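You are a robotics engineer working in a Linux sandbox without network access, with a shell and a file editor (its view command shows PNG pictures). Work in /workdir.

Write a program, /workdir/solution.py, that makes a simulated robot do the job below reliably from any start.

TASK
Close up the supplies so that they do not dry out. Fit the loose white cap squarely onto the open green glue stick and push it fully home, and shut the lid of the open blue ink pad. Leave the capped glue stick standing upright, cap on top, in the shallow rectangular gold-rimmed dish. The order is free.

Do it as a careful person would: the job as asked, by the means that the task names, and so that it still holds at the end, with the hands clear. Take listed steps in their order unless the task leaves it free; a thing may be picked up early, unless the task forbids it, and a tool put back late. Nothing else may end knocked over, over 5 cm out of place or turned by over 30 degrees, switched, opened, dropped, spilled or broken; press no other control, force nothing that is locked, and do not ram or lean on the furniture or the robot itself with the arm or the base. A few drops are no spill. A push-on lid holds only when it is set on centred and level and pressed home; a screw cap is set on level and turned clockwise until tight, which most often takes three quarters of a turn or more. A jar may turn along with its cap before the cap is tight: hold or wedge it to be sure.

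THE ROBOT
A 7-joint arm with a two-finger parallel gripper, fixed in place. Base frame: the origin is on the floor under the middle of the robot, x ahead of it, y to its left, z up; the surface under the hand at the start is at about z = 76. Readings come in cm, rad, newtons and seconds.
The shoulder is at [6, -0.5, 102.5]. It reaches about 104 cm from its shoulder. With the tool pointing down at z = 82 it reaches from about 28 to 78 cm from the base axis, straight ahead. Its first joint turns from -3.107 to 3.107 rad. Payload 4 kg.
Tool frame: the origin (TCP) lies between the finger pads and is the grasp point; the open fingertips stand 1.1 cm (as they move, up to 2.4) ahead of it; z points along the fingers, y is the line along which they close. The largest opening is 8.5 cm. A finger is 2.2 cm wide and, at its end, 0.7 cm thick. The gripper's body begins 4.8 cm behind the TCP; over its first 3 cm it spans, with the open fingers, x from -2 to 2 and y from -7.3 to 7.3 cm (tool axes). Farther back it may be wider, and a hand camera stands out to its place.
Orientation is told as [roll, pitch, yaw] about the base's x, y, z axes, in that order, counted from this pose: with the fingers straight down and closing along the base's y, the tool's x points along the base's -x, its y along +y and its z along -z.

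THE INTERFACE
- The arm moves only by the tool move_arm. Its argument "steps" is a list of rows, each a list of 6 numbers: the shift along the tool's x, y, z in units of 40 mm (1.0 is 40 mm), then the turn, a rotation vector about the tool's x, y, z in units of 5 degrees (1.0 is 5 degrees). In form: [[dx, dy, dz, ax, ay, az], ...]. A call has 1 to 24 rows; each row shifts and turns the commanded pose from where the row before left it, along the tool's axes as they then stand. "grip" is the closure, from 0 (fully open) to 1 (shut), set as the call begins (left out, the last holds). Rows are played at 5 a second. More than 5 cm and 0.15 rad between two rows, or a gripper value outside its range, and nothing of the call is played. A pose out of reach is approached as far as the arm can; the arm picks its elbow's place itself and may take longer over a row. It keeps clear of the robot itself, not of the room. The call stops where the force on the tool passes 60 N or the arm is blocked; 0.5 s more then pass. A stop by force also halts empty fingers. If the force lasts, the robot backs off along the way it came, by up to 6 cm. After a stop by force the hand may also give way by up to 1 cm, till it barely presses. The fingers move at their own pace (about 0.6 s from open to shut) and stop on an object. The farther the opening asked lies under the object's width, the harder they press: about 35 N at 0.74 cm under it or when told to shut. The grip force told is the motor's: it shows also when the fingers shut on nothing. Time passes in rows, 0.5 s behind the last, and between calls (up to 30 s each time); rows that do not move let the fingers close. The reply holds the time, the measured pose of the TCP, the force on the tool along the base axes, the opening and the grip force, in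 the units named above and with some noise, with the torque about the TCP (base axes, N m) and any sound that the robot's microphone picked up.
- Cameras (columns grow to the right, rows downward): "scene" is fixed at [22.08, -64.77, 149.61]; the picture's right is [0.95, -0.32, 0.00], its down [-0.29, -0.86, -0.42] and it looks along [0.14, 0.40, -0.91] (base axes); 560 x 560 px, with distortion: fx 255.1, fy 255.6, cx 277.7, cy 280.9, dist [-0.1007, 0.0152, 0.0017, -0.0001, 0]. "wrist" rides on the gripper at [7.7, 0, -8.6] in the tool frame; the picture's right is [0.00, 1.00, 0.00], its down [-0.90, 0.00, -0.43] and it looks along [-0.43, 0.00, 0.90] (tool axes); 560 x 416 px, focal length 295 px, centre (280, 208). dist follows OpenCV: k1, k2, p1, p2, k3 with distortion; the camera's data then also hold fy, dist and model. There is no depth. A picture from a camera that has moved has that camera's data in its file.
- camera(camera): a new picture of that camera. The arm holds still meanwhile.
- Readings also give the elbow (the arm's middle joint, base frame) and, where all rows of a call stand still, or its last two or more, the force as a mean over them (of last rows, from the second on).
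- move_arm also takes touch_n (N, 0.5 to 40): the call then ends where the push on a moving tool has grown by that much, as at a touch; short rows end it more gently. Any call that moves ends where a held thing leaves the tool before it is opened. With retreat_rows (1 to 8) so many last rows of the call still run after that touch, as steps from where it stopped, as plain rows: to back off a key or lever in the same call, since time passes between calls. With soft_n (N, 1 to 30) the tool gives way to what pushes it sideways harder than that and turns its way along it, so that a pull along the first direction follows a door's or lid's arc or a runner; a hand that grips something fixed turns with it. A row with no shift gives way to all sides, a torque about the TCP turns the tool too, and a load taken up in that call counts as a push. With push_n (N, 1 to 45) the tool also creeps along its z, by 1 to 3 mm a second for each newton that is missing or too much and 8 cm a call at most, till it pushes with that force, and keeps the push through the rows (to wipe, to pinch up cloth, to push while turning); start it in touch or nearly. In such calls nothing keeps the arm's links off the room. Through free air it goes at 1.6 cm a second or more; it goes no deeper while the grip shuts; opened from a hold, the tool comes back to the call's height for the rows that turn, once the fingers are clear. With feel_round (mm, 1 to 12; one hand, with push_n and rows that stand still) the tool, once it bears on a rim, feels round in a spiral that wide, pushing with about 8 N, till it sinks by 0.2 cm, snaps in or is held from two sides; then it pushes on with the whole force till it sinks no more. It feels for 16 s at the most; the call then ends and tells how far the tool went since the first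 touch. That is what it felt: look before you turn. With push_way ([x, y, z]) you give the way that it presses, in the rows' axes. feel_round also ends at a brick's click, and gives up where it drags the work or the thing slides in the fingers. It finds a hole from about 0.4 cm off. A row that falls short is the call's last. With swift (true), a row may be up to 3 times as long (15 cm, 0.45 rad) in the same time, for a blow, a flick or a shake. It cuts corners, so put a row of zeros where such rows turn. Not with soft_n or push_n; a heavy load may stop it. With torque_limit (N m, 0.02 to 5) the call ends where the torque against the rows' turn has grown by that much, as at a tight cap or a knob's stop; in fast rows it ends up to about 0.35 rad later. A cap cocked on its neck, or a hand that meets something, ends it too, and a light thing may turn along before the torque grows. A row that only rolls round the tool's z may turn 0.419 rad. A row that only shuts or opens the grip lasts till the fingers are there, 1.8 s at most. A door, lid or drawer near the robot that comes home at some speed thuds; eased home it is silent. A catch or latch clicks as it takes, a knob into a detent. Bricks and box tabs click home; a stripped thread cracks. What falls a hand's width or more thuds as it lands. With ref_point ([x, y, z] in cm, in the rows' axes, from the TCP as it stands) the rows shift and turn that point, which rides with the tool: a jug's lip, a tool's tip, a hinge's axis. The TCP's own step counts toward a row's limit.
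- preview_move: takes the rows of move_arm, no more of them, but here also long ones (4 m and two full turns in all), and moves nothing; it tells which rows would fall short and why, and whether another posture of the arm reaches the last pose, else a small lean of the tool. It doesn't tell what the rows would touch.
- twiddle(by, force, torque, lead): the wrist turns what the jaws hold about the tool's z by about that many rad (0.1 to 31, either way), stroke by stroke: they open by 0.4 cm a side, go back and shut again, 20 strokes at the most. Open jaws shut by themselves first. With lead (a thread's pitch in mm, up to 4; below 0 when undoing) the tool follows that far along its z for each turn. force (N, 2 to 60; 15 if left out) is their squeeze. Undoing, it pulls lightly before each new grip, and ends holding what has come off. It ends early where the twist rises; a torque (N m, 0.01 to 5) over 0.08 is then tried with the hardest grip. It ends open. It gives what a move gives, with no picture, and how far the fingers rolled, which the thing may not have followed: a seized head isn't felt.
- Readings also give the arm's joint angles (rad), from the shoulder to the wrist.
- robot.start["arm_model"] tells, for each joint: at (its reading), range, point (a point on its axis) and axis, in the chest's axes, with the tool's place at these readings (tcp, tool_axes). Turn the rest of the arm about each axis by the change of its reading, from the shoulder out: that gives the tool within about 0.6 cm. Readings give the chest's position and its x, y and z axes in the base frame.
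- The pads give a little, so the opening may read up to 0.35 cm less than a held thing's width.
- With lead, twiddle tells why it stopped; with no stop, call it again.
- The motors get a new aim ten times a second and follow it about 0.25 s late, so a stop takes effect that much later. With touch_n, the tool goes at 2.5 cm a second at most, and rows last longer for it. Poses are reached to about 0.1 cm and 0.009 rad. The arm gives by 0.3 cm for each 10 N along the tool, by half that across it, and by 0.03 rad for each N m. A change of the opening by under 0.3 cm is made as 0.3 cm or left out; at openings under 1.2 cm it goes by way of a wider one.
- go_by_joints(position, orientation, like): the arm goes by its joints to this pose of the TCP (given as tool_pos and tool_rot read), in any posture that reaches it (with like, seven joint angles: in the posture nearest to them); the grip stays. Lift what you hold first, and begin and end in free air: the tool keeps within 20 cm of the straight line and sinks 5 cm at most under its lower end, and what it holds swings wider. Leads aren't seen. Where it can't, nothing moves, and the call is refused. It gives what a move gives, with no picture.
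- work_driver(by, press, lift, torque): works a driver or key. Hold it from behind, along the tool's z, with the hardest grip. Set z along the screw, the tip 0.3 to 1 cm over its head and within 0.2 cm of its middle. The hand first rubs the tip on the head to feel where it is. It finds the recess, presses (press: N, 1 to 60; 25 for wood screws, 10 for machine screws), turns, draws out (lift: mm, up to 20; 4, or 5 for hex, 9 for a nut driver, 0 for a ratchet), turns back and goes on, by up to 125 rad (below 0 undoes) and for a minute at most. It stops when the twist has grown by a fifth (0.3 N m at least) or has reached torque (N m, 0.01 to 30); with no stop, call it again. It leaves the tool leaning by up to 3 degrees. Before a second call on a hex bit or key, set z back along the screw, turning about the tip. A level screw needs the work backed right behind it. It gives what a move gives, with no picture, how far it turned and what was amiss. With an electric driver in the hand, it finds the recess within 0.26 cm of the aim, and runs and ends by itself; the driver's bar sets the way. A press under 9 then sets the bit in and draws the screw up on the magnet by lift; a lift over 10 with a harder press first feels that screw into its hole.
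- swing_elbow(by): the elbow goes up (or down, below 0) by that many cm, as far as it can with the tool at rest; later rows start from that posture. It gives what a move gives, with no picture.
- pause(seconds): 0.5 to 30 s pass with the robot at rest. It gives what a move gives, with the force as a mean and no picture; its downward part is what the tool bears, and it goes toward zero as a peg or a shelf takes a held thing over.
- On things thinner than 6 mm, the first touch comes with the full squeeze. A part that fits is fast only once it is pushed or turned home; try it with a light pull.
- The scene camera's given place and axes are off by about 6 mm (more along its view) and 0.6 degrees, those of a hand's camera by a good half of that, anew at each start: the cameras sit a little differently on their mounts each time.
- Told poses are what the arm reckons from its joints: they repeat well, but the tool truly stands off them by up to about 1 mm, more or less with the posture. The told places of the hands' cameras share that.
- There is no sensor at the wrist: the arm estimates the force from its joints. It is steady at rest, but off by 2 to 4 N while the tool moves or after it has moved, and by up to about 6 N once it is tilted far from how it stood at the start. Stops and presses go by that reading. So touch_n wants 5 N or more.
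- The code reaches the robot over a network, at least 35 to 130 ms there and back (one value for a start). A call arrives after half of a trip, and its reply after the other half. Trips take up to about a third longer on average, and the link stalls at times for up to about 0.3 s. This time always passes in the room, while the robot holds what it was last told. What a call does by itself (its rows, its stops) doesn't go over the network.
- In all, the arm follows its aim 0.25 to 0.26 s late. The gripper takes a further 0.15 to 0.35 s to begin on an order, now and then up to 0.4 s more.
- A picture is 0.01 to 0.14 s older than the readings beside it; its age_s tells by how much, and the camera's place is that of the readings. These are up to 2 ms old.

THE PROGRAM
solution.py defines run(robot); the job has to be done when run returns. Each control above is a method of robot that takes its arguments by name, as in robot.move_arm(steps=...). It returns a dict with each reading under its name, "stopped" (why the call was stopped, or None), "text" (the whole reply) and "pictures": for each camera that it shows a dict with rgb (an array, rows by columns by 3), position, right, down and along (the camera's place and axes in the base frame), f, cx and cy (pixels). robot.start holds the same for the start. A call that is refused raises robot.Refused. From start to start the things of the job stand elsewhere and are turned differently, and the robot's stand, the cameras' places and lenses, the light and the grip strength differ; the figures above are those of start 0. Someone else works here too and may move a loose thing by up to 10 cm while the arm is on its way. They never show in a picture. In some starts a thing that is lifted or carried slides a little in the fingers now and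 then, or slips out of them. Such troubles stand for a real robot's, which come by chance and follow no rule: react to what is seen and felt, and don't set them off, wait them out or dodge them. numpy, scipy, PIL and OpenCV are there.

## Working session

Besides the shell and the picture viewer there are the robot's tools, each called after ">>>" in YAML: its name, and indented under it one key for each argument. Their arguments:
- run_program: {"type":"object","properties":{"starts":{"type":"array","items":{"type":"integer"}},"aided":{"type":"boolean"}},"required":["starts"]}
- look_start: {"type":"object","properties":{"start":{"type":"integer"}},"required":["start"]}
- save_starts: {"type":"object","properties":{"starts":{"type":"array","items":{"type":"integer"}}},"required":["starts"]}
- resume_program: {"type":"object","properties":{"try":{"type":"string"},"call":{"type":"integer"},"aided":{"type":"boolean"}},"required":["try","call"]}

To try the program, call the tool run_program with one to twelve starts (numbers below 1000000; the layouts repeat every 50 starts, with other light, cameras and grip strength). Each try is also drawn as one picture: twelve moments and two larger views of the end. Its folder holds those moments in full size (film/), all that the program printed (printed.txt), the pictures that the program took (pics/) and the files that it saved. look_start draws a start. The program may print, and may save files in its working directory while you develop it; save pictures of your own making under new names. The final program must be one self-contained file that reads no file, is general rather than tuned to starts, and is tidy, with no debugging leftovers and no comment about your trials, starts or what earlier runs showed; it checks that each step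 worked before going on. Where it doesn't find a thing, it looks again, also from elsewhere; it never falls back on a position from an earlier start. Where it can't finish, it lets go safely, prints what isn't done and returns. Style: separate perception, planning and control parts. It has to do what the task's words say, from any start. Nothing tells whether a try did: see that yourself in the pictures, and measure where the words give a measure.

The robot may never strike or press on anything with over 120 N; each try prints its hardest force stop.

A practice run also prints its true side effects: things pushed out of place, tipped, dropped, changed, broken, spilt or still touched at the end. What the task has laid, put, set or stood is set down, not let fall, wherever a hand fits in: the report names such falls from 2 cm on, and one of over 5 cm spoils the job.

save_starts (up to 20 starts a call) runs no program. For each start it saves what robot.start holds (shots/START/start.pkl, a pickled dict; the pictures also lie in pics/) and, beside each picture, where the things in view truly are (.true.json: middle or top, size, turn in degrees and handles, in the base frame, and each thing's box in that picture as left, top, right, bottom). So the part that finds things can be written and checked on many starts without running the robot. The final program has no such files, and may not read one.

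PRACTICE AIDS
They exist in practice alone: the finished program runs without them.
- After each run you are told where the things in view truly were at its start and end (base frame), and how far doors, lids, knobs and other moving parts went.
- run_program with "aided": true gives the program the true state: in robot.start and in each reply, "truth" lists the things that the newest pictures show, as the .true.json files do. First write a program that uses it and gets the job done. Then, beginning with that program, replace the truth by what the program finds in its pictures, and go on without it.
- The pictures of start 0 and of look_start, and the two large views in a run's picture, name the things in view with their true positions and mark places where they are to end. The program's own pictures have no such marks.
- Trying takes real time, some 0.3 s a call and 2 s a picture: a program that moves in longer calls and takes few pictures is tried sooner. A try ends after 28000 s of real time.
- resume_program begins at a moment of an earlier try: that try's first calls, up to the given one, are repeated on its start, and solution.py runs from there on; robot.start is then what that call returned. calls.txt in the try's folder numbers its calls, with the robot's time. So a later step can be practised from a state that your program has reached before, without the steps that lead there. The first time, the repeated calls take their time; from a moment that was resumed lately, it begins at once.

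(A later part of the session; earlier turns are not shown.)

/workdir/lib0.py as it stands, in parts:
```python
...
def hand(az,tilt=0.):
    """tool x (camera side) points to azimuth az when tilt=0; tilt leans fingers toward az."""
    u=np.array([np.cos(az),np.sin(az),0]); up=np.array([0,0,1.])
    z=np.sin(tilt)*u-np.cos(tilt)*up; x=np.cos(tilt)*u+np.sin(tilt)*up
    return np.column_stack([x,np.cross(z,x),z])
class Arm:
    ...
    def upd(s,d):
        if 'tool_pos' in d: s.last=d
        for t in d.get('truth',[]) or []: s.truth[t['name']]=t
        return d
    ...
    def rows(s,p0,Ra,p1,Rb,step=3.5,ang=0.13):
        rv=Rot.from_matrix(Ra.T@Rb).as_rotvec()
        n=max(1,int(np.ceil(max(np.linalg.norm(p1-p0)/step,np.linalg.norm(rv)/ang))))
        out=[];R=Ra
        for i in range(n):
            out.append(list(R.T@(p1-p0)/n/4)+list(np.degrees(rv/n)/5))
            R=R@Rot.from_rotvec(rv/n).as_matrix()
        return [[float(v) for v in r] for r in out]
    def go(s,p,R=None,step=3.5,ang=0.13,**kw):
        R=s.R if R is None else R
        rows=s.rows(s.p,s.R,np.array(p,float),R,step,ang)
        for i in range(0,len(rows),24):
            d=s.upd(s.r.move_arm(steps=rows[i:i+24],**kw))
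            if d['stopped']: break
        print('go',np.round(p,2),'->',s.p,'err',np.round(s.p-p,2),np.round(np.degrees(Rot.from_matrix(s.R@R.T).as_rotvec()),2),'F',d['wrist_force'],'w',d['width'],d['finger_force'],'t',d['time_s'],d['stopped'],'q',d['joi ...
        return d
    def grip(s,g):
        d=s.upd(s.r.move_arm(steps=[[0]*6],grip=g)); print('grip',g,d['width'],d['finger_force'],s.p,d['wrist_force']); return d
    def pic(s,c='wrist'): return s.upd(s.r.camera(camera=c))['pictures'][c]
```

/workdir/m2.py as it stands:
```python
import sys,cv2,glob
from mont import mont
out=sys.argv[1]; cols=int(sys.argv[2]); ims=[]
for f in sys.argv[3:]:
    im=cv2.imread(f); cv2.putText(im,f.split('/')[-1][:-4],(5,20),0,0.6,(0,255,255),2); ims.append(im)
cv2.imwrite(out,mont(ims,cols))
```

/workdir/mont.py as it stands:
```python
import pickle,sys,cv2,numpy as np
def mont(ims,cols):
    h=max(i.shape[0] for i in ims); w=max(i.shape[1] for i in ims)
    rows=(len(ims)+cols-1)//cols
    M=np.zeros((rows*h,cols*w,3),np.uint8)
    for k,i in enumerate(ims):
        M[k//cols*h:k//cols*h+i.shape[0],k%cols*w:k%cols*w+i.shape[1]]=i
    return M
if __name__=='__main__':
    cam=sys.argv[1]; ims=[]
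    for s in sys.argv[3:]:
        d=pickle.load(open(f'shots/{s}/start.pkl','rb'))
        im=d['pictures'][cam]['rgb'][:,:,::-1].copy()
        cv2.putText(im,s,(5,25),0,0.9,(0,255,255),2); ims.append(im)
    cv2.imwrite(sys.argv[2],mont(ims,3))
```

View /workdir/v/a.png

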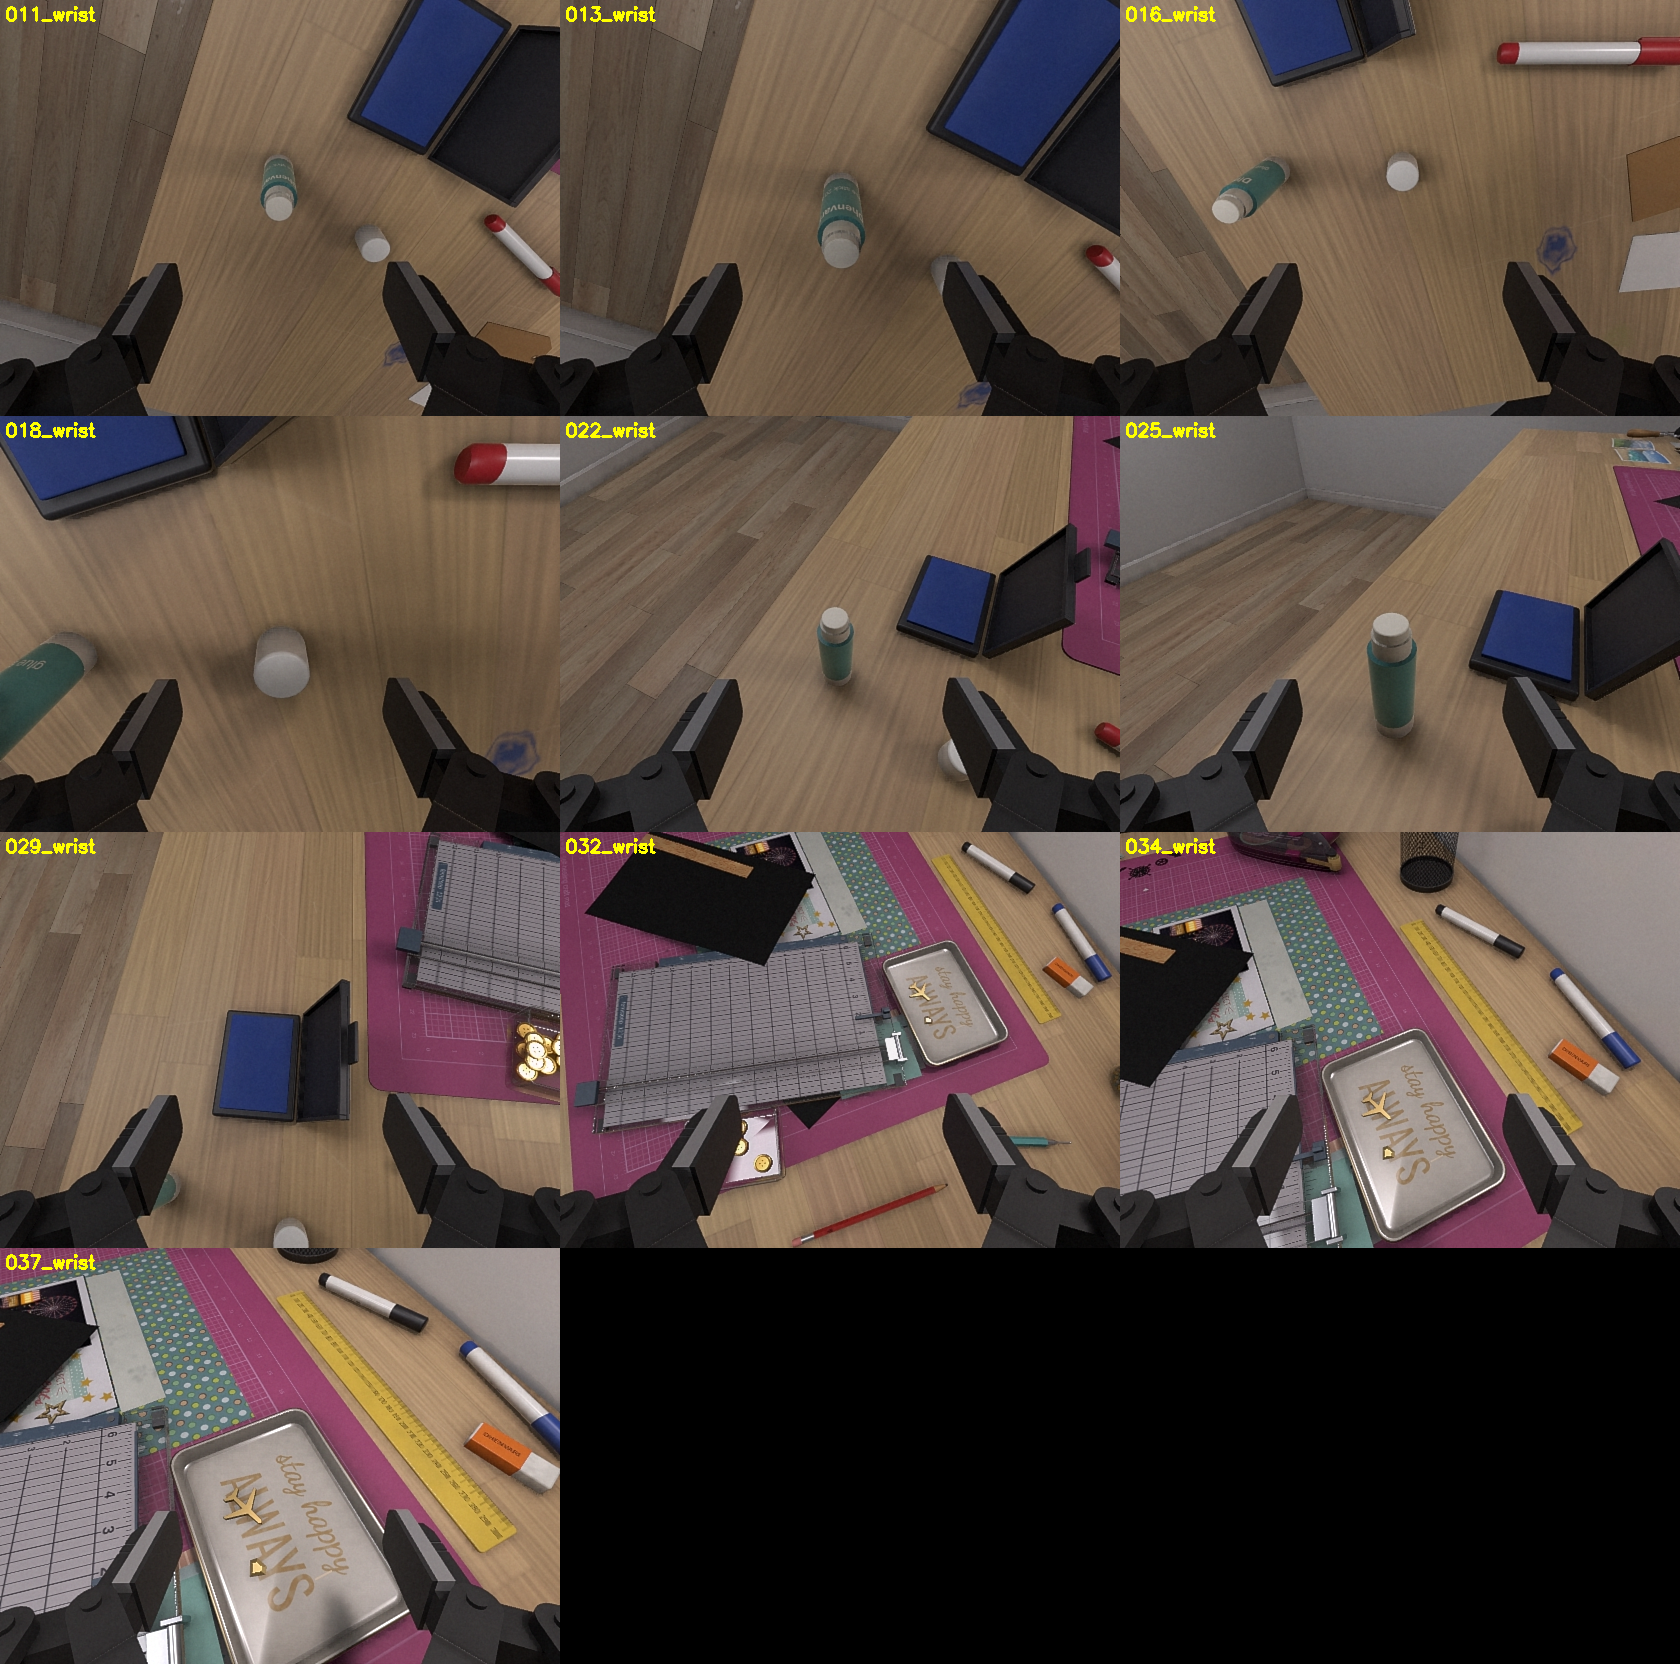

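View /workdir/v/b.png

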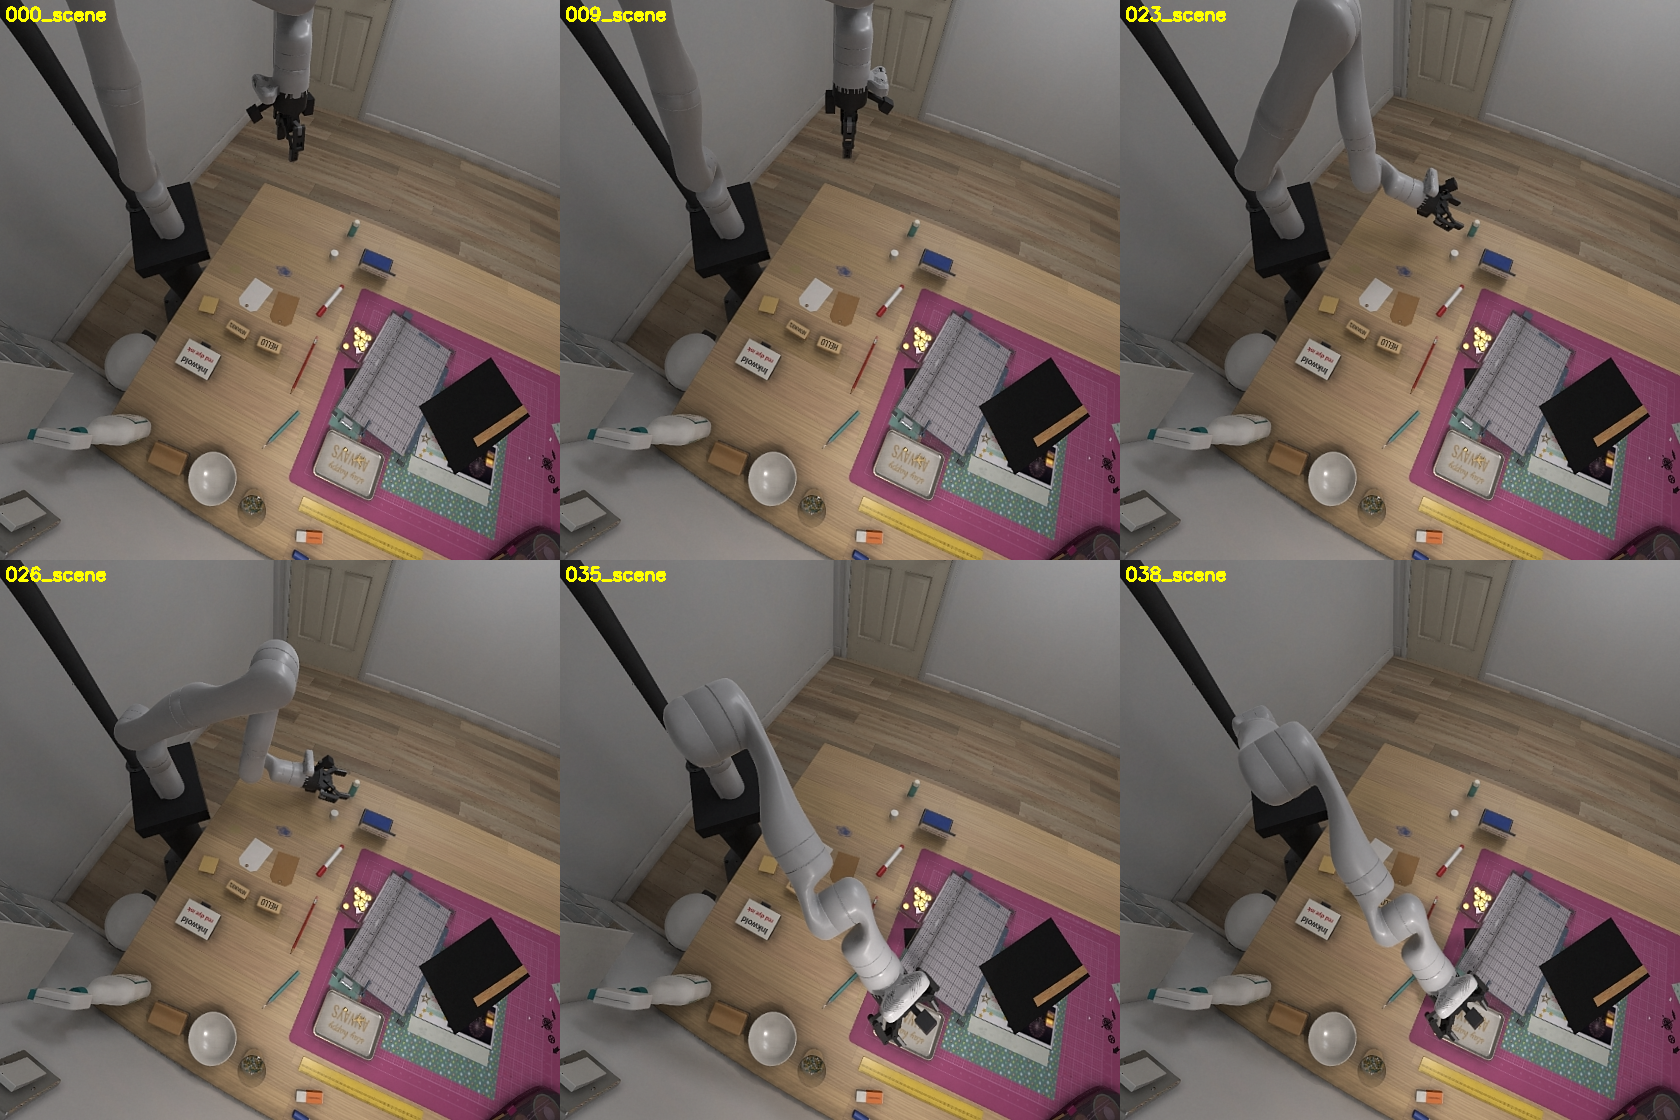

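```bash
cd /workdir; cat > crop.py <<'E'
import sys,cv2
from mont import mont
# out cols scale then file x y w h ...
out=sys.argv[1]; cols=int(sys.argv[2]); sc=float(sys.argv[3]); a=sys.argv[4:]; ims=[]
for i in range(0,len(a),5):
    x,y,w,h=map(int,a[i+1:i+5]); im=cv2.imread(a[i])[y:y+h,x:x+w]
    ims.append(cv2.resize(cv2.convertScaleAbs(im,alpha=1.4),None,fx=sc,fy=sc,interpolation=cv2.INTER_CUBIC))
cv2.imwrite(out,mont(ims,cols))
E
P=runs/005_start0/pics; python3 crop.py v/a.png 3 6 $P/025_wrist.png 230 185 90 150 $P/013_wrist.png 235 150 90 150 $P/018_wrist.png 235 170 90 150; grep -h "" $P/025_wrist.json; cat runs/005_start0/calls.txt | head -50 | tr '\n' ';'
```

```text
{"position": [55.38, -21.61, 92.69], "right": [-0.3398, -0.9405, -0.0], "down": [-0.6084, 0.2198, -0.7626], "along": [0.7172, -0.2591, -0.6469], "f": 295.3, "cx": 280.0, "cy": 208.0, "age_s": 0.019}
1 1.3 s move_arm;2 1.4 s preview_move;3 3.5 s move_arm;4 3.6 s preview_move;5 6.1 s move_arm;6 6.2 s preview_move;7 8.2 s move_arm;8 8.3 s camera;9 11.1 s move_arm;10 11.2 s camera;11 12.2 s move_arm;12 12.3 s camera;13 14.2 s move_arm;14 14.3 s camera;15 15.7 s move_arm;16 15.8 s camera;17 17.5 s move_arm;18 20.4 s move_arm;19 20.5 s camera;20 20.6 s camera;21 21.9 s move_arm;22 22.0 s camera;23 22.1 s camera;24 23.8 s move_arm;25 25.2 s move_arm;26 25.3 s camera;27 28.1 s move_arm;28 28.2 s camera;29 30.1 s move_arm;30 30.2 s camera;31 30.3 s camera;32 31.7 s move_arm;33 31.8 s camera;34 32.0 s camera;
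```

View /workdir/v/a.png

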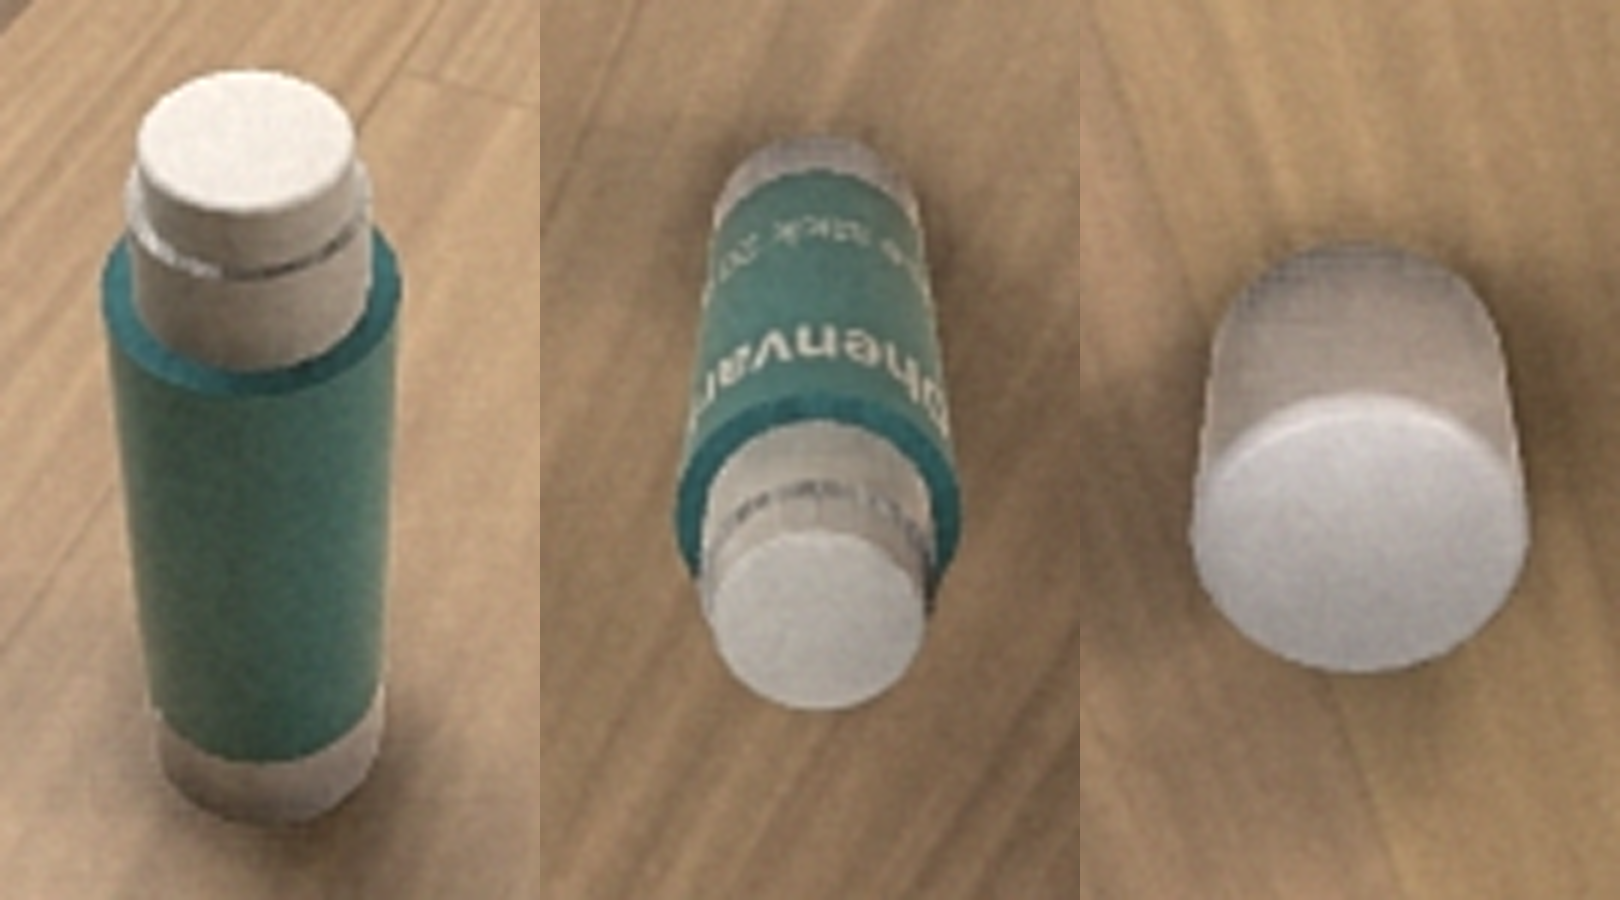

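```bash
cd /workdir; cat > e1.py <<'E'
def T(a,n): 
    t=a.truth[n]; return {k:t[k] for k in t if k in('centre','tilt','foot_top_z','now','size')}
def run(robot):
    a=Arm(robot)
    G=np.array(a.truth['glue stick']['centre']);C=np.array(a.truth['glue stick cap']['centre']);D=np.array(a.truth['gold-rimmed dish']['centre'])
    for az in (260,340): a.go(a.p,hand(np.radians(az)))
    H=hand(np.radians(-20))
    for g in (0.2,0.4,0.6,0.7,0.8,1.0,0.4): a.grip(g); a.pic()
    a.go([C[0],C[1],86],H); a.go([C[0],C[1],79.0],H);a.go([C[0],C[1],79.0],H);a.go([C[0],C[1],79.0],H); a.pic()
    a.grip(0.72);a.pic(); print(T(a,'glue stick cap'))
    a.grip(0.8);a.pic(); print(T(a,'glue stick cap'))
    a.go([C[0],C[1],88.5],H); a.pic(); print(T(a,'glue stick cap'))
    for i in range(3): a.go([G[0],G[1],88.0],H)
    a.pic(); print(T(a,'glue stick cap'),T(a,'glue stick'))
    for z in np.arange(87.5,85.0,-0.25):
        d=a.go([G[0],G[1],z],H); print(d['text'].split('chest axes')[1][60:], d['moment']); a.pic(); print(T(a,'glue stick cap'),T(a,'glue stick'))
        if d['wrist_force'][2]>35 or d['wrist_force'][2]<-35: break
    a.grip(0.4); a.go([G[0],G[1],92],H); a.pic(); print(T(a,'glue stick cap'),T(a,'glue stick'))
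    a.go([G[0]-4,G[1]+1,92],hand(np.radians(-20),np.radians(75)),grip=0)
    a.go([G[0]-4,G[1]+1,83],hand(np.radians(-20),np.radians(75))); a.pic()
E
cat lib0.py e1.py > solution.py
```

```text
(no output)
```

>>> run_program:
  starts: [0]
  aided: true

```text
start 0: the program ran to its end; ended at 46 s after 57 calls; force stops 0; side effects: none; picture: runs/006_start0/film.png
truly, at the start (base frame, cm): glue stick middle [65.4, -24.7, 80.1], turned -111.0 degrees; blue ink pad lid middle [64.6, -41.5, 80.5], turned to 110.1 degrees (shut 0.0, open 150.0); gold-rimmed dish middle [35.2, -85.9, 77.1], turned 135.0 degrees; glue stick cap middle [55.9, -30.4, 77.3], turned 135.0 degrees; white chipboard tag middle [26.9, -35.4, 76.1], turned 126.0 degrees; red marker middle [48.8, -44.4, 76.8], turned 121.0 degrees
truly, at the end (base frame, cm): glue stick middle [65.4, -24.7, 80.1], turned -111.0 degrees; blue ink pad lid middle [64.6, -41.5, 80.5], turned to 110.1 degrees (shut 0.0, open 150.0); gold-rimmed dish middle [35.2, -85.9, 77.1], turned 135.0 degrees; glue stick cap middle [65.4, -24.7, 84.1], turned 135.0 degrees; blue ink pad middle [68.6, -37.5, 76.7], turned 135.0 degrees; red marker middle [48.8, -44.4, 76.8], turned 121.0 degrees; red marker cap middle [44.2, -47.0, 76.8], turned 121.0 degrees; brown chipboard tag middle [33.9, -42.4, 76.1], turned 142.0 degrees; gold button middle [52.7, -57.7, 77.4], turned -38.0 degrees; white chipboard tag middle [26.9, -35.4, 76.1], turned 126.0 degrees; clear charm box middle [50.0, -59.1, 77.6], turned 123.0 degrees; gold button middle [50.0, -59.4, 76.8], turned -123.0 degrees; gold button middle [51.1, -59.9, 77.1], turned -55.0 degrees; gold button middle [46.8, -59.0, 76.8],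 turned -106.0 degrees; gold button middle [51.1, -61.1, 76.8], turned -140.0 degrees; trimmer rail middle [54.1, -67.2, 77.8], turned to -0.0 degrees (shut 0.0, open 100.0)
truly, parts that move: blue ink pad lid turns from 0 (shut) to 150 (open) degrees: 110.1 at the start, 110.1 to 110.1 on the way, 110.1 at the end; trimmer rail turns from 0 (shut) to 100 (open) degrees: -0 at the start, -0 to -0 on the way, -0 at the end
.3], 'tilt': 0, 'foot_top_z': [76.0, 84.3]}
go [ 65.4 -24.7  86. ] -> [ 65.37 -24.83  86.09] err [-0.03 -0.13  0.09] [ 0.    0.   -0.09] F [0.7, -1.6, 0.8] w 2.64 34.3 t 35.2 None q [-0.379, 0.956, 0.049, 0.927, -0.042, 1.26, 0.07] []
 [0.13, 0.13, 0.03]
{'centre': [65.4, -24.7, 84.4], 'size': [2.7, 2.6, 2.7], 'tilt': 0, 'foot_top_z': [83.1, 85.8]} {'centre': [65.4, -24.7, 80.2], 'size': [2.5, 2.5, 8.3], 'tilt': 0, 'foot_top_z': [76.0, 84.3]}
go [ 65.4  -24.7   85.75] -> [ 65.44 -24.63  85.74] err [ 0.04  0.07 -0.01] [-0.38  0.14  0.03] F [0.1, -1.6, -0.7] w 2.64 34.2 t 36.1 None q [-0.372, 0.96, 0.052, 0.932, -0.038, 1.25, 0.063] []
 [0.18, 0.05, 0.08]
{'centre': [65.4, -24.6, 84.1], 'size': [2.7, 2.6, 2.7], 'tilt': 0, 'foot_top_z': [82.8, 85.5]} {'centre': [65.4, -24.6, 80.2], 'size': [2.5, 2.5, 8.3], 'tilt': 0, 'foot_top_z': [76.0, 84.3]}
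go [ 65.4 -24.7  85.5] -> [ 65.4  -24.73  85.71] err [ 0.   -0.03  0.21] [ 0.12 -0.17  0.03] F [-0.8, -1.3, 3.5] w 2.64 33.6 t 37.0 None q [-0.379, 0.96, 0.047, 0.932, -0.044, 1.25, 0.07] []
 [0.22, 0.03, 0.05]
{'centre': [65.4, -24.7, 84.1], 'size': [2.7, 2.6, 2.7], 'tilt': 1, 'foot_top_z': [82.7, 85.5]} {'centre': [65.4, -24.7, 80.1], 'size': [2.5, 2.5, 8.3], 'tilt': 0, 'foot_top_z': [76.0, 84.3]}
go [ 65.4  -24.7   85.25] -> [ 65.45 -24.75  85.67] err [ 0.05 -0.05  0.42] [ 0.12 -0.35  0.03] F [-0.9, 0.2, 9.1] w 2.64 33.9 t 38.0 None q [-0.379, 0.958, 0.047, 0.937, -0.044, 1.241, 0.07] []
, 1.0]] [0.03, 0.11, 0.0]
{'centre': [65.5, -24.7, 84.1], 'size': [2.7, 2.6, 2.7], 'tilt': 1, 'foot_top_z': [82.7, 85.4]} {'centre': [65.4, -24.7, 80.1], 'size': [2.5, 2.5, 8.3], 'tilt': 0, 'foot_top_z': [76.0, 84.3]}
grip 0.4 5.12 0.0 [ 65.44 -24.73  85.62] [-0.6, -1.4, 0.3]
go [ 65.4 -24.7  92. ] -> [ 65.43 -24.58  91.4 ] err [ 0.03  0.12 -0.6 ] [-0.13  0.47 -0.03] F [-0.4, -0.9, -0.5] w 5.12 0.1 t 40.8 None q [-0.372, 0.923, 0.054, 0.824, -0.037, 1.403, 0.061] []
{'centre': [65.4, -24.7, 84.1], 'size': [2.7, 2.6, 2.7], 'tilt': 0, 'foot_top_z': [82.7, 85.4]} {'centre': [65.4, -24.7, 80.1], 'size': [2.5, 2.5, 8.3], 'tilt': 0, 'foot_top_z': [76.0, 84.3]}
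go [ 61.4 -23.7  92. ] -> [ 61.3  -23.76  92.05] err [-0.1  -0.06  0.05] [0.28 0.02 0.05] F [-3.9, -2.8, 2.2] w 8.52 0.0 t 44.3 None q [-0.637, 0.829, -0.229, 2.328, 0.086, -1.292, 0.169] []
go [ 61.4 -23.7  83. ] -> [ 61.46 -23.7   82.93] err [ 0.06  0.   -0.07] [-0.22  0.08  0.  ] F [-3.3, -3.3, 2.0] w 8.52 0.1 t 45.5 None q [-0.602, 1.117, -0.178, 2.262, 0.124, -1.513, 0.199] []
```

```bash
cd /workdir; R=$(ls -d runs/* | tail -1); sed 's/ q \[.*//' $R/printed.txt | cut -c1-330; ls $R/pics/*wrist.png | tr '\n' ' '
```

```text
go [ 44.6  -11.14 106.98] -> [ 44.57 -11.12 106.97] err [-0.03  0.02 -0.01] [ 0.11 -0.02  0.1 ] F [0.4, -0.9, -0.1] w 8.52 0.0 t 2.8 None
go [ 44.57 -11.12 106.97] -> [ 44.61 -11.13 107.  ] err [ 0.04 -0.01  0.03] [-0.1   0.22 -0.32] F [-0.2, -0.9, -0.7] w 8.52 0.1 t 5.6 None
grip 0.2 6.83 0.0 [ 44.61 -11.14 107.  ] [-0.1, -0.8, -0.8]
grip 0.4 5.12 0.1 [ 44.61 -11.14 107.  ] [-0.2, -0.9, -0.8]
grip 0.6 3.43 0.1 [ 44.61 -11.14 107.  ] [-0.2, -0.9, -0.8]
grip 0.7 2.52 0.0 [ 44.61 -11.14 107.  ] [-0.2, -0.8, -0.8]
grip 0.8 1.72 0.1 [ 44.61 -11.14 107.  ] [-0.2, -0.9, -0.8]
grip 1.0 0.0 26.2 [ 44.61 -11.14 107.  ] [-0.3, -0.9, -0.8]
grip 0.4 5.08 0.1 [ 44.61 -11.14 107.  ] [-0.2, -0.9, -0.8]
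go [ 55.9 -30.4  86. ] -> [ 55.93 -30.42  85.96] err [ 0.03 -0.02 -0.04] [ 0.    0.   -0.03] F [-0.5, -1.7, -1.2] w 5.08 0.0 t 18.1 None
go [ 55.9 -30.4  79. ] -> [ 56.05 -30.42  79.21] err [ 0.15 -0.02  0.21] [-0.1  -0.27  0.03] F [0.0, -1.4, -0.2] w 5.08 0.1 t 19.1 None
go [ 55.9 -30.4  79. ] -> [ 55.82 -30.34  78.91] err [-0.08  0.06 -0.09] [-0.08 -0.22  0.03] F [1.2, -3.0, 0.1] w 5.08 0.0 t 20.0 None
go [ 55.9 -30.4  79. ] -> [ 55.89 -30.47  78.98] err [-0.01 -0.07 -0.02] [0.1  0.27 0.03] F [0.0, -1.4, -0.5] w 5.08 0.0 t 20.8 None
grip 0.72 2.64 20.6 [ 55.9  -30.46  78.98] [0.1, -1.4, -0.5]
{'centre': [55.9, -30.4, 77.4], 'size': [2.7, 2.6, 2.7], 'tilt': 0, 'foot_top_z': [76.0, 78.7]}
grip 0.8 2.64 34.2 [ 55.9  -30.46  78.98] [-0.1, -1.3, -0.4]
{'centre': [55.9, -30.4, 77.4], 'size': [2.7, 2.6, 2.7], 'tilt': 0, 'foot_top_z': [76.0, 78.7]}
go [ 55.9 -30.4  88.5] -> [ 55.93 -30.34  88.58] err [0.03 0.06 0.08] [-0.11  0.04  0.03] F [0.3, -1.1, -0.4] w 2.64 33.6 t 25.1 None
{'centre': [55.9, -30.3, 86.9], 'size': [2.7, 2.6, 2.7], 'tilt': 0, 'foot_top_z': [85.6, 88.3]}
go [ 65.4 -24.7  88. ] -> [ 65.3  -24.71  87.93] err [-0.1  -0.01 -0.07] [ 0.11 -0.04  0.03] F [0.3, -1.3, -1.0] w 2.64 33.6 t 26.8 None
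go [ 65.4 -24.7  88. ] -> [ 65.51 -24.8   88.01] err [ 0.11 -0.1   0.01] [ 0.11 -0.04  0.03] F [0.0, -0.6, -0.7] w 2.64 33.7 t 27.6 None
go [ 65.4 -24.7  88. ] -> [ 65.35 -24.59  88.03] err [-0.05  0.11  0.03] [ 0.11 -0.04  0.03] F [-0.6, -1.9, 0.6] w 2.64 33.5 t 28.4 None
{'centre': [65.3, -24.6, 86.4], 'size': [2.7, 2.6, 2.7], 'tilt': 1, 'foot_top_z': [85.1, 87.8]} {'centre': [65.4, -24.7, 80.1], 'size': [2.5, 2.5, 8.3], 'tilt': 0, 'foot_top_z': [76.0, 84.3]}
go [ 65.4 -24.7  87.5] -> [ 65.42 -24.78  87.41] err [ 0.02 -0.08 -0.09] [ 0.11 -0.04 -0.09] F [-0.5, -0.9, -0.3] w 2.64 33.3 t 29.4 None
 [0.09, -0.09, 0.05]
{'centre': [65.4, -24.7, 85.8], 'size': [2.7, 2.6, 2.7], 'tilt': 1, 'foot_top_z': [84.4, 87.2]} {'centre': [65.4, -24.7, 80.1], 'size': [2.5, 2.5, 8.3], 'tilt': 0, 'foot_top_z': [76.0, 84.3]}
go [ 65.4  -24.7   87.25] -> [ 65.38 -24.64  87.36] err [-0.02  0.06  0.11] [-0.38  0.14  0.03] F [-0.7, -2.3, -0.8] w 2.64 34.1 t 30.3 None
 [0.26, -0.12, -0.09]
{'centre': [65.3, -24.6, 85.7], 'size': [2.7, 2.6, 2.7], 'tilt': 0, 'foot_top_z': [84.4, 87.1]} {'centre': [65.4, -24.7, 80.1], 'size': [2.5, 2.5, 8.3], 'tilt': 0, 'foot_top_z': [76.0, 84.3]}
go [ 65.4 -24.7  87. ] -> [ 65.35 -24.76  86.97] err [-0.05 -0.06 -0.03] [ 0.16 -0.06  0.03] F [-0.3, -1.7, -0.3] w 2.64 33.7 t 31.3 None
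 [0.17, 0.03, 0.05]
{'centre': [65.3, -24.7, 85.4], 'size': [2.7, 2.6, 2.7], 'tilt': 1, 'foot_top_z': [84.0, 86.7]} {'centre': [65.4, -24.7, 80.1], 'size': [2.5, 2.5, 8.3], 'tilt': 0, 'foot_top_z': [76.0, 84.3]}
go [ 65.4  -24.7   86.75] -> [ 65.4  -24.62  86.73] err [ 0.    0.08 -0.02] [ 0.05 -0.02  0.03] F [0.3, 0.0, 0.4] w 2.64 33.6 t 32.2 None
 [-0.01, 0.06, 0.08]
{'centre': [65.4, -24.6, 85.1], 'size': [2.7, 2.6, 2.7], 'tilt': 1, 'foot_top_z': [83.7, 86.5]} {'centre': [65.4, -24.7, 80.1], 'size': [2.5, 2.5, 8.3], 'tilt': 0, 'foot_top_z': [76.0, 84.3]}
go [ 65.4 -24.7  86.5] -> [ 65.44 -24.79  86.5 ] err [ 0.04 -0.09  0.  ] [ 0.05 -0.02 -0.09] F [-0.2, -1.1, -0.4] w 2.64 33.5 t 33.2 None
 [0.07, -0.02, 0.03]
{'centre': [65.4, -24.8, 84.9], 'size': [2.7, 2.6, 2.7], 'tilt': 1, 'foot_top_z': [83.5, 86.2]} {'centre': [65.4, -24.7, 80.1], 'size': [2.5, 2.5, 8.3], 'tilt': 0, 'foot_top_z': [76.0, 84.3]}
go [ 65.4  -24.7   86.25] -> [ 65.4  -24.61  86.18] err [ 0.    0.09 -0.07] [ 0.05 -0.02  0.03] F [1.6, -1.6, 0.8] w 2.64 33.8 t 34.1 None
 [0.12, 0.2, -0.01]
{'centre': [65.4, -24.6, 84.6], 'size': [2.7, 2.6, 2.7], 'tilt': 1, 'foot_top_z': [83.2, 85.9]} {'centre': [65.4, -24.7, 80.2], 'size': [2.5, 2.5, 8.3], 'tilt': 0, 'foot_top_z': [76.0, 84.3]}
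go [ 65.4 -24.7  86. ] -> [ 65.37 -24.83  86.09] err [-0.03 -0.13  0.09] [ 0.    0.   -0.09] F [0.7, -1.6, 0.8] w 2.64 34.3 t 35.2 None
 [0.13, 0.13, 0.03]
{'centre': [65.4, -24.7, 84.4], 'size': [2.7, 2.6, 2.7], 'tilt': 0, 'foot_top_z': [83.1, 85.8]} {'centre': [65.4, -24.7, 80.2], 'size': [2.5, 2.5, 8.3], 'tilt': 0, 'foot_top_z': [76.0, 84.3]}
go [ 65.4  -24.7   85.75] -> [ 65.44 -24.63  85.74] err [ 0.04  0.07 -0.01] [-0.38  0.14  0.03] F [0.1, -1.6, -0.7] w 2.64 34.2 t 36.1 None
 [0.18, 0.05, 0.08]
{'centre': [65.4, -24.6, 84.1], 'size': [2.7, 2.6, 2.7], 'tilt': 0, 'foot_top_z': [82.8, 85.5]} {'centre': [65.4, -24.6, 80.2], 'size': [2.5, 2.5, 8.3], 'tilt': 0, 'foot_top_z': [76.0, 84.3]}
go [ 65.4 -24.7  85.5] -> [ 65.4  -24.73  85.71] err [ 0.   -0.03  0.21] [ 0.12 -0.17  0.03] F [-0.8, -1.3, 3.5] w 2.64 33.6 t 37.0 None
 [0.22, 0.03, 0.05]
{'centre': [65.4, -24.7, 84.1], 'size': [2.7, 2.6, 2.7], 'tilt': 1, 'foot_top_z': [82.7, 85.5]} {'centre': [65.4, -24.7, 80.1], 'size': [2.5, 2.5, 8.3], 'tilt': 0, 'foot_top_z': [76.0, 84.3]}
go [ 65.4  -24.7   85.25] -> [ 65.45 -24.75  85.67] err [ 0.05 -0.05  0.42] [ 0.12 -0.35  0.03] F [-0.9, 0.2, 9.1] w 2.64 33.9 t 38.0 None
, 1.0]] [0.03, 0.11, 0.0]
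{'centre': [65.5, -24.7, 84.1], 'size': [2.7, 2.6, 2.7], 'tilt': 1, 'foot_top_z': [82.7, 85.4]} {'centre': [65.4, -24.7, 80.1], 'size': [2.5, 2.5, 8.3], 'tilt': 0, 'foot_top_z': [76.0, 84.3]}
grip 0.4 5.12 0.0 [ 65.44 -24.73  85.62] [-0.6, -1.4, 0.3]
go [ 65.4 -24.7  92. ] -> [ 65.43 -24.58  91.4 ] err [ 0.03  0.12 -0.6 ] [-0.13  0.47 -0.03] F [-0.4, -0.9, -0.5] w 5.12 0.1 t 40.8 None
{'centre': [65.4, -24.7, 84.1], 'size': [2.7, 2.6, 2.7], 'tilt': 0, 'foot_top_z': [82.7, 85.4]} {'centre': [65.4, -24.7, 80.1], 'size': [2.5, 2.5, 8.3], 'tilt': 0, 'foot_top_z': [76.0, 84.3]}
go [ 61.4 -23.7  92. ] -> [ 61.3  -23.76  92.05] err [-0.1  -0.06  0.05] [0.28 0.02 0.05] F [-3.9, -2.8, 2.2] w 8.52 0.0 t 44.3 None
go [ 61.4 -23.7  83. ] -> [ 61.46 -23.7   82.93] err [ 0.06  0.   -0.07] [-0.22  0.08  0.  ] F [-3.3, -3.3, 2.0] w 8.52 0.1 t 45.5 None
runs/006_start0/pics/000_wrist.png runs/006_start0/pics/005_wrist.png runs/006_start0/pics/007_wrist.png runs/006_start0/pics/009_wrist.png runs/006_start0/pics/012_wrist.png runs/006_start0/pics/014_wrist.png runs/006_start0/pics/016_wrist.png runs/006_start0/pics/018_wrist.png runs/006_start0/pics/024_wrist.png runs/006_start0/pics/026_wrist.png runs/006_start0/pics/029_wrist.png runs/006_start0/pics/031_wrist.png runs/006_start0/pics/035_wrist.png runs/006_start0/pics/038_wrist.png runs/006_start0/pics/040_wrist.png runs/006_start0/pics/042_wrist.png runs/006_start0/pics/044_wrist.png runs/006_start0/pics/046_wrist.png runs/006_start0/pics/048_wrist.png runs/006_start0/pics/051_wrist.png runs/006_start0/pics/053_wrist.png runs/006_start0/pics/055_wrist.png runs/006_start0/pics/057_wrist.png runs/006_start0/pics/061_wrist.png runs/006_start0/pics/064_wrist.png 
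```

```bash
cd /workdir; P=runs/006_start0/pics; python3 m2.py v/a.png 3 $P/{016,024,029,031,035,042,057,061,064}_wrist.png; grep -n -i -E "sound|click|hear" runs/006_start0/printed.txt; cat runs/006_start0/calls.txt | tr '\n' ';'
```

```text
1 2.8 s move_arm;2 5.6 s move_arm;3 6.8 s move_arm;4 7.0 s camera;5 8.2 s move_arm;6 8.3 s camera;7 9.7 s move_arm;8 9.8 s camera;9 11.1 s move_arm;10 11.2 s camera;11 12.6 s move_arm;12 12.7 s camera;13 13.9 s move_arm;14 14.1 s camera;15 15.5 s move_arm;16 15.6 s camera;17 18.1 s move_arm;18 19.1 s move_arm;19 20.0 s move_arm;20 20.8 s move_arm;21 20.9 s camera;22 22.3 s move_arm;23 22.4 s camera;24 23.8 s move_arm;25 23.9 s camera;26 25.1 s move_arm;27 25.2 s camera;28 26.8 s move_arm;29 27.6 s move_arm;30 28.4 s move_arm;31 28.6 s camera;32 29.4 s move_arm;33 29.5 s camera;34 30.3 s move_arm;35 30.5 s camera;36 31.3 s move_arm;37 31.4 s camera;38 32.2 s move_arm;39 32.4 s camera;40 33.2 s move_arm;41 33.3 s camera;42 34.1 s move_arm;43 34.2 s camera;44 35.2 s move_arm;45 35.3 s camera;46 36.1 s move_arm;47 36.2 s camera;48 37.0 s move_arm;49 37.2 s camera;50 38.0 s move_arm;51 38.1 s camera;52 39.8 s move_arm;53 40.8 s move_arm;54 40.9 s camera;55 44.3 s move_arm;56 45.5 s move_arm;57 45.6 s camera;
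```

View /workdir/v/a.png

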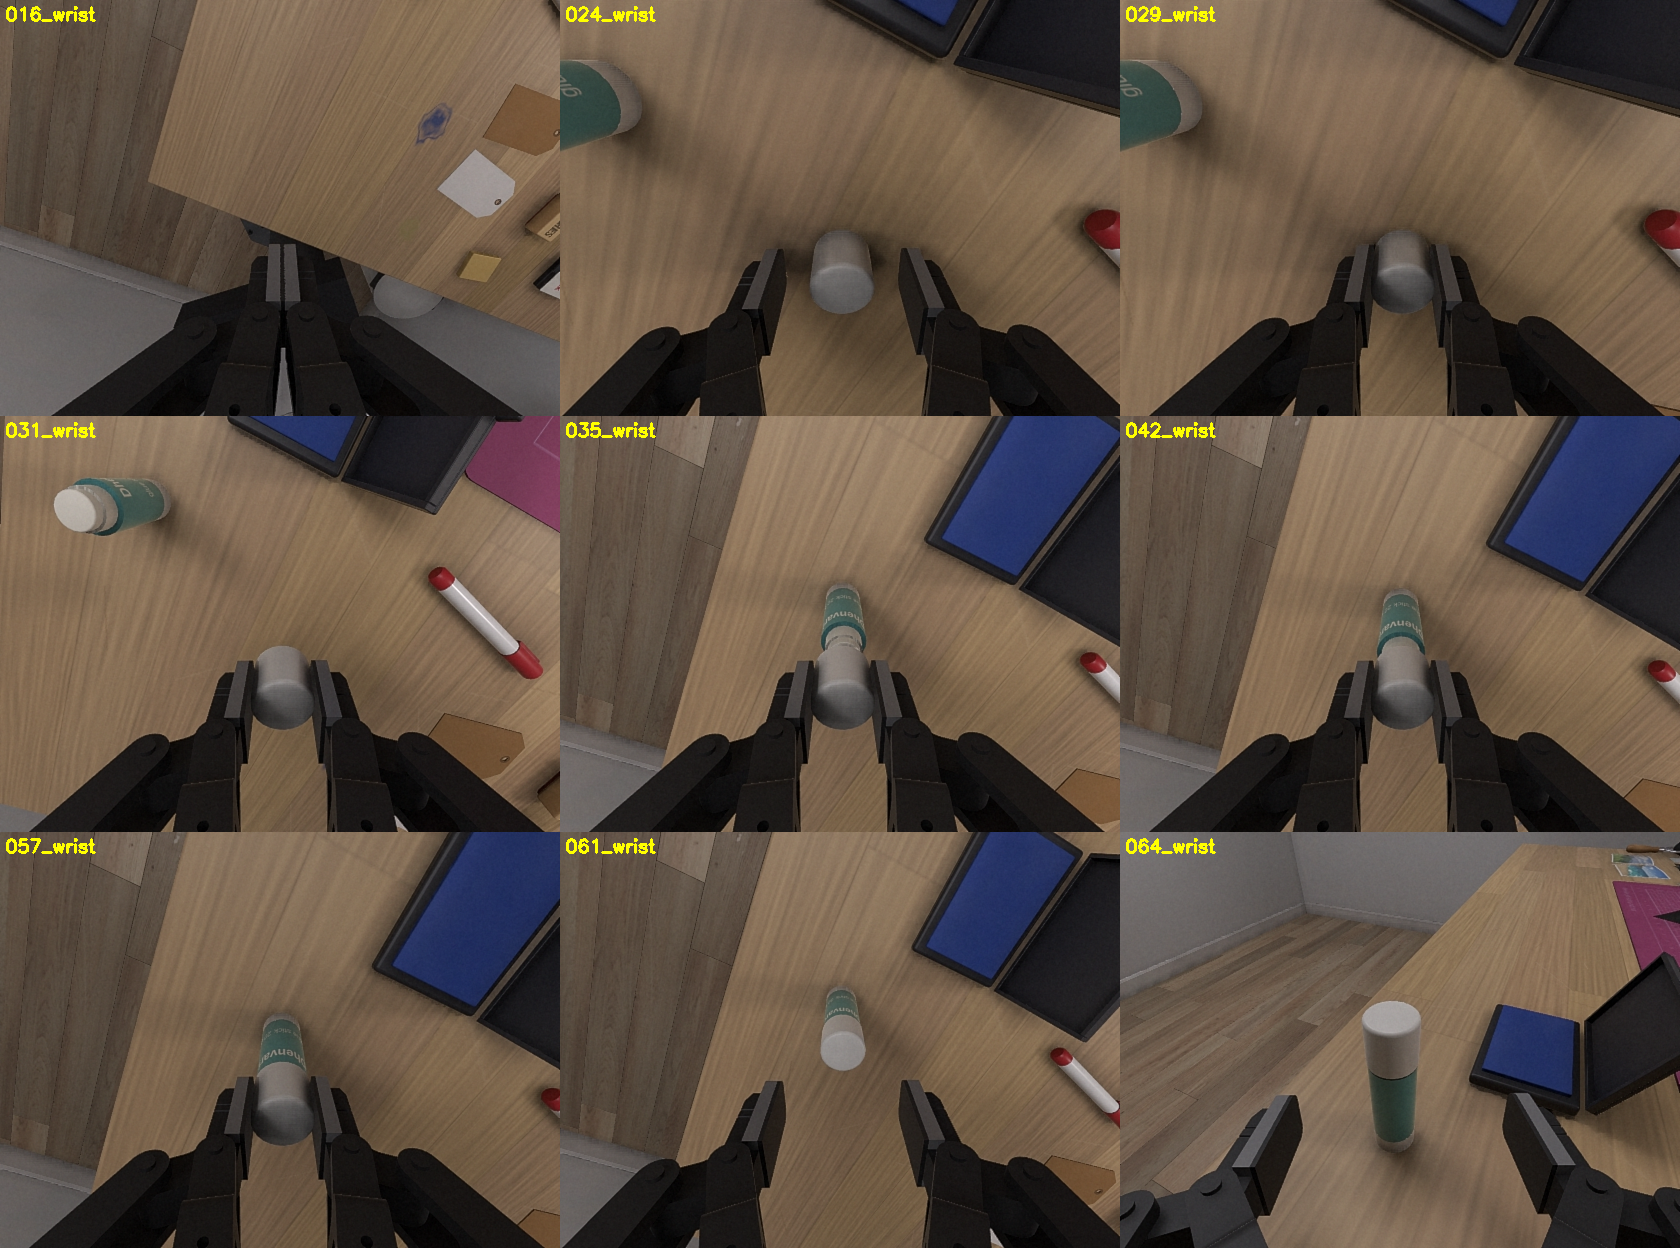

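```bash
cd /workdir; cat > e1.py <<'E'
def T(a,n): 
    t=a.truth[n]; return {k:t[k] for k in t if k in('centre','tilt','foot_top_z','now')}
def mv(a,rows,**kw):
    d=a.upd(a.r.move_arm(steps=rows,**kw))
    ex={k:v for k,v in d.items() if k not in ('text','time_s','tool_rot','joint angles','elbow','chest position','chest axes','truth','pictures',"joints allow a turn about the tool's z of")}
    print(rows[0],len(rows),kw,ex); a.pic(); print('   ',T(a,'glue stick cap'),T(a,'glue stick')); return d
def run(robot):
    a=Arm(robot); mv(a,[[0]*6])
    mv(a,[[0,0,-0.1,0,0,0]]*3)
    mv(a,[[0,0,0.1,0,0,0]]*3)
    for i in range(5): mv(a,[[0,0,0.04,0,0,0]]+[[0]*6]*3)
    mv(a,[[0,0,-0.1,0,0,0]]*6)
    mv(a,[[0,0,0.1,0,0,0]]*8,touch_n=8)
    mv(a,[[0]*6]*5,push_n=30)
    mv(a,[[0,0,-0.1,0,0,0]]*6)
E
cat lib0.py e1.py > solution.py
```

```text
(no output)
```

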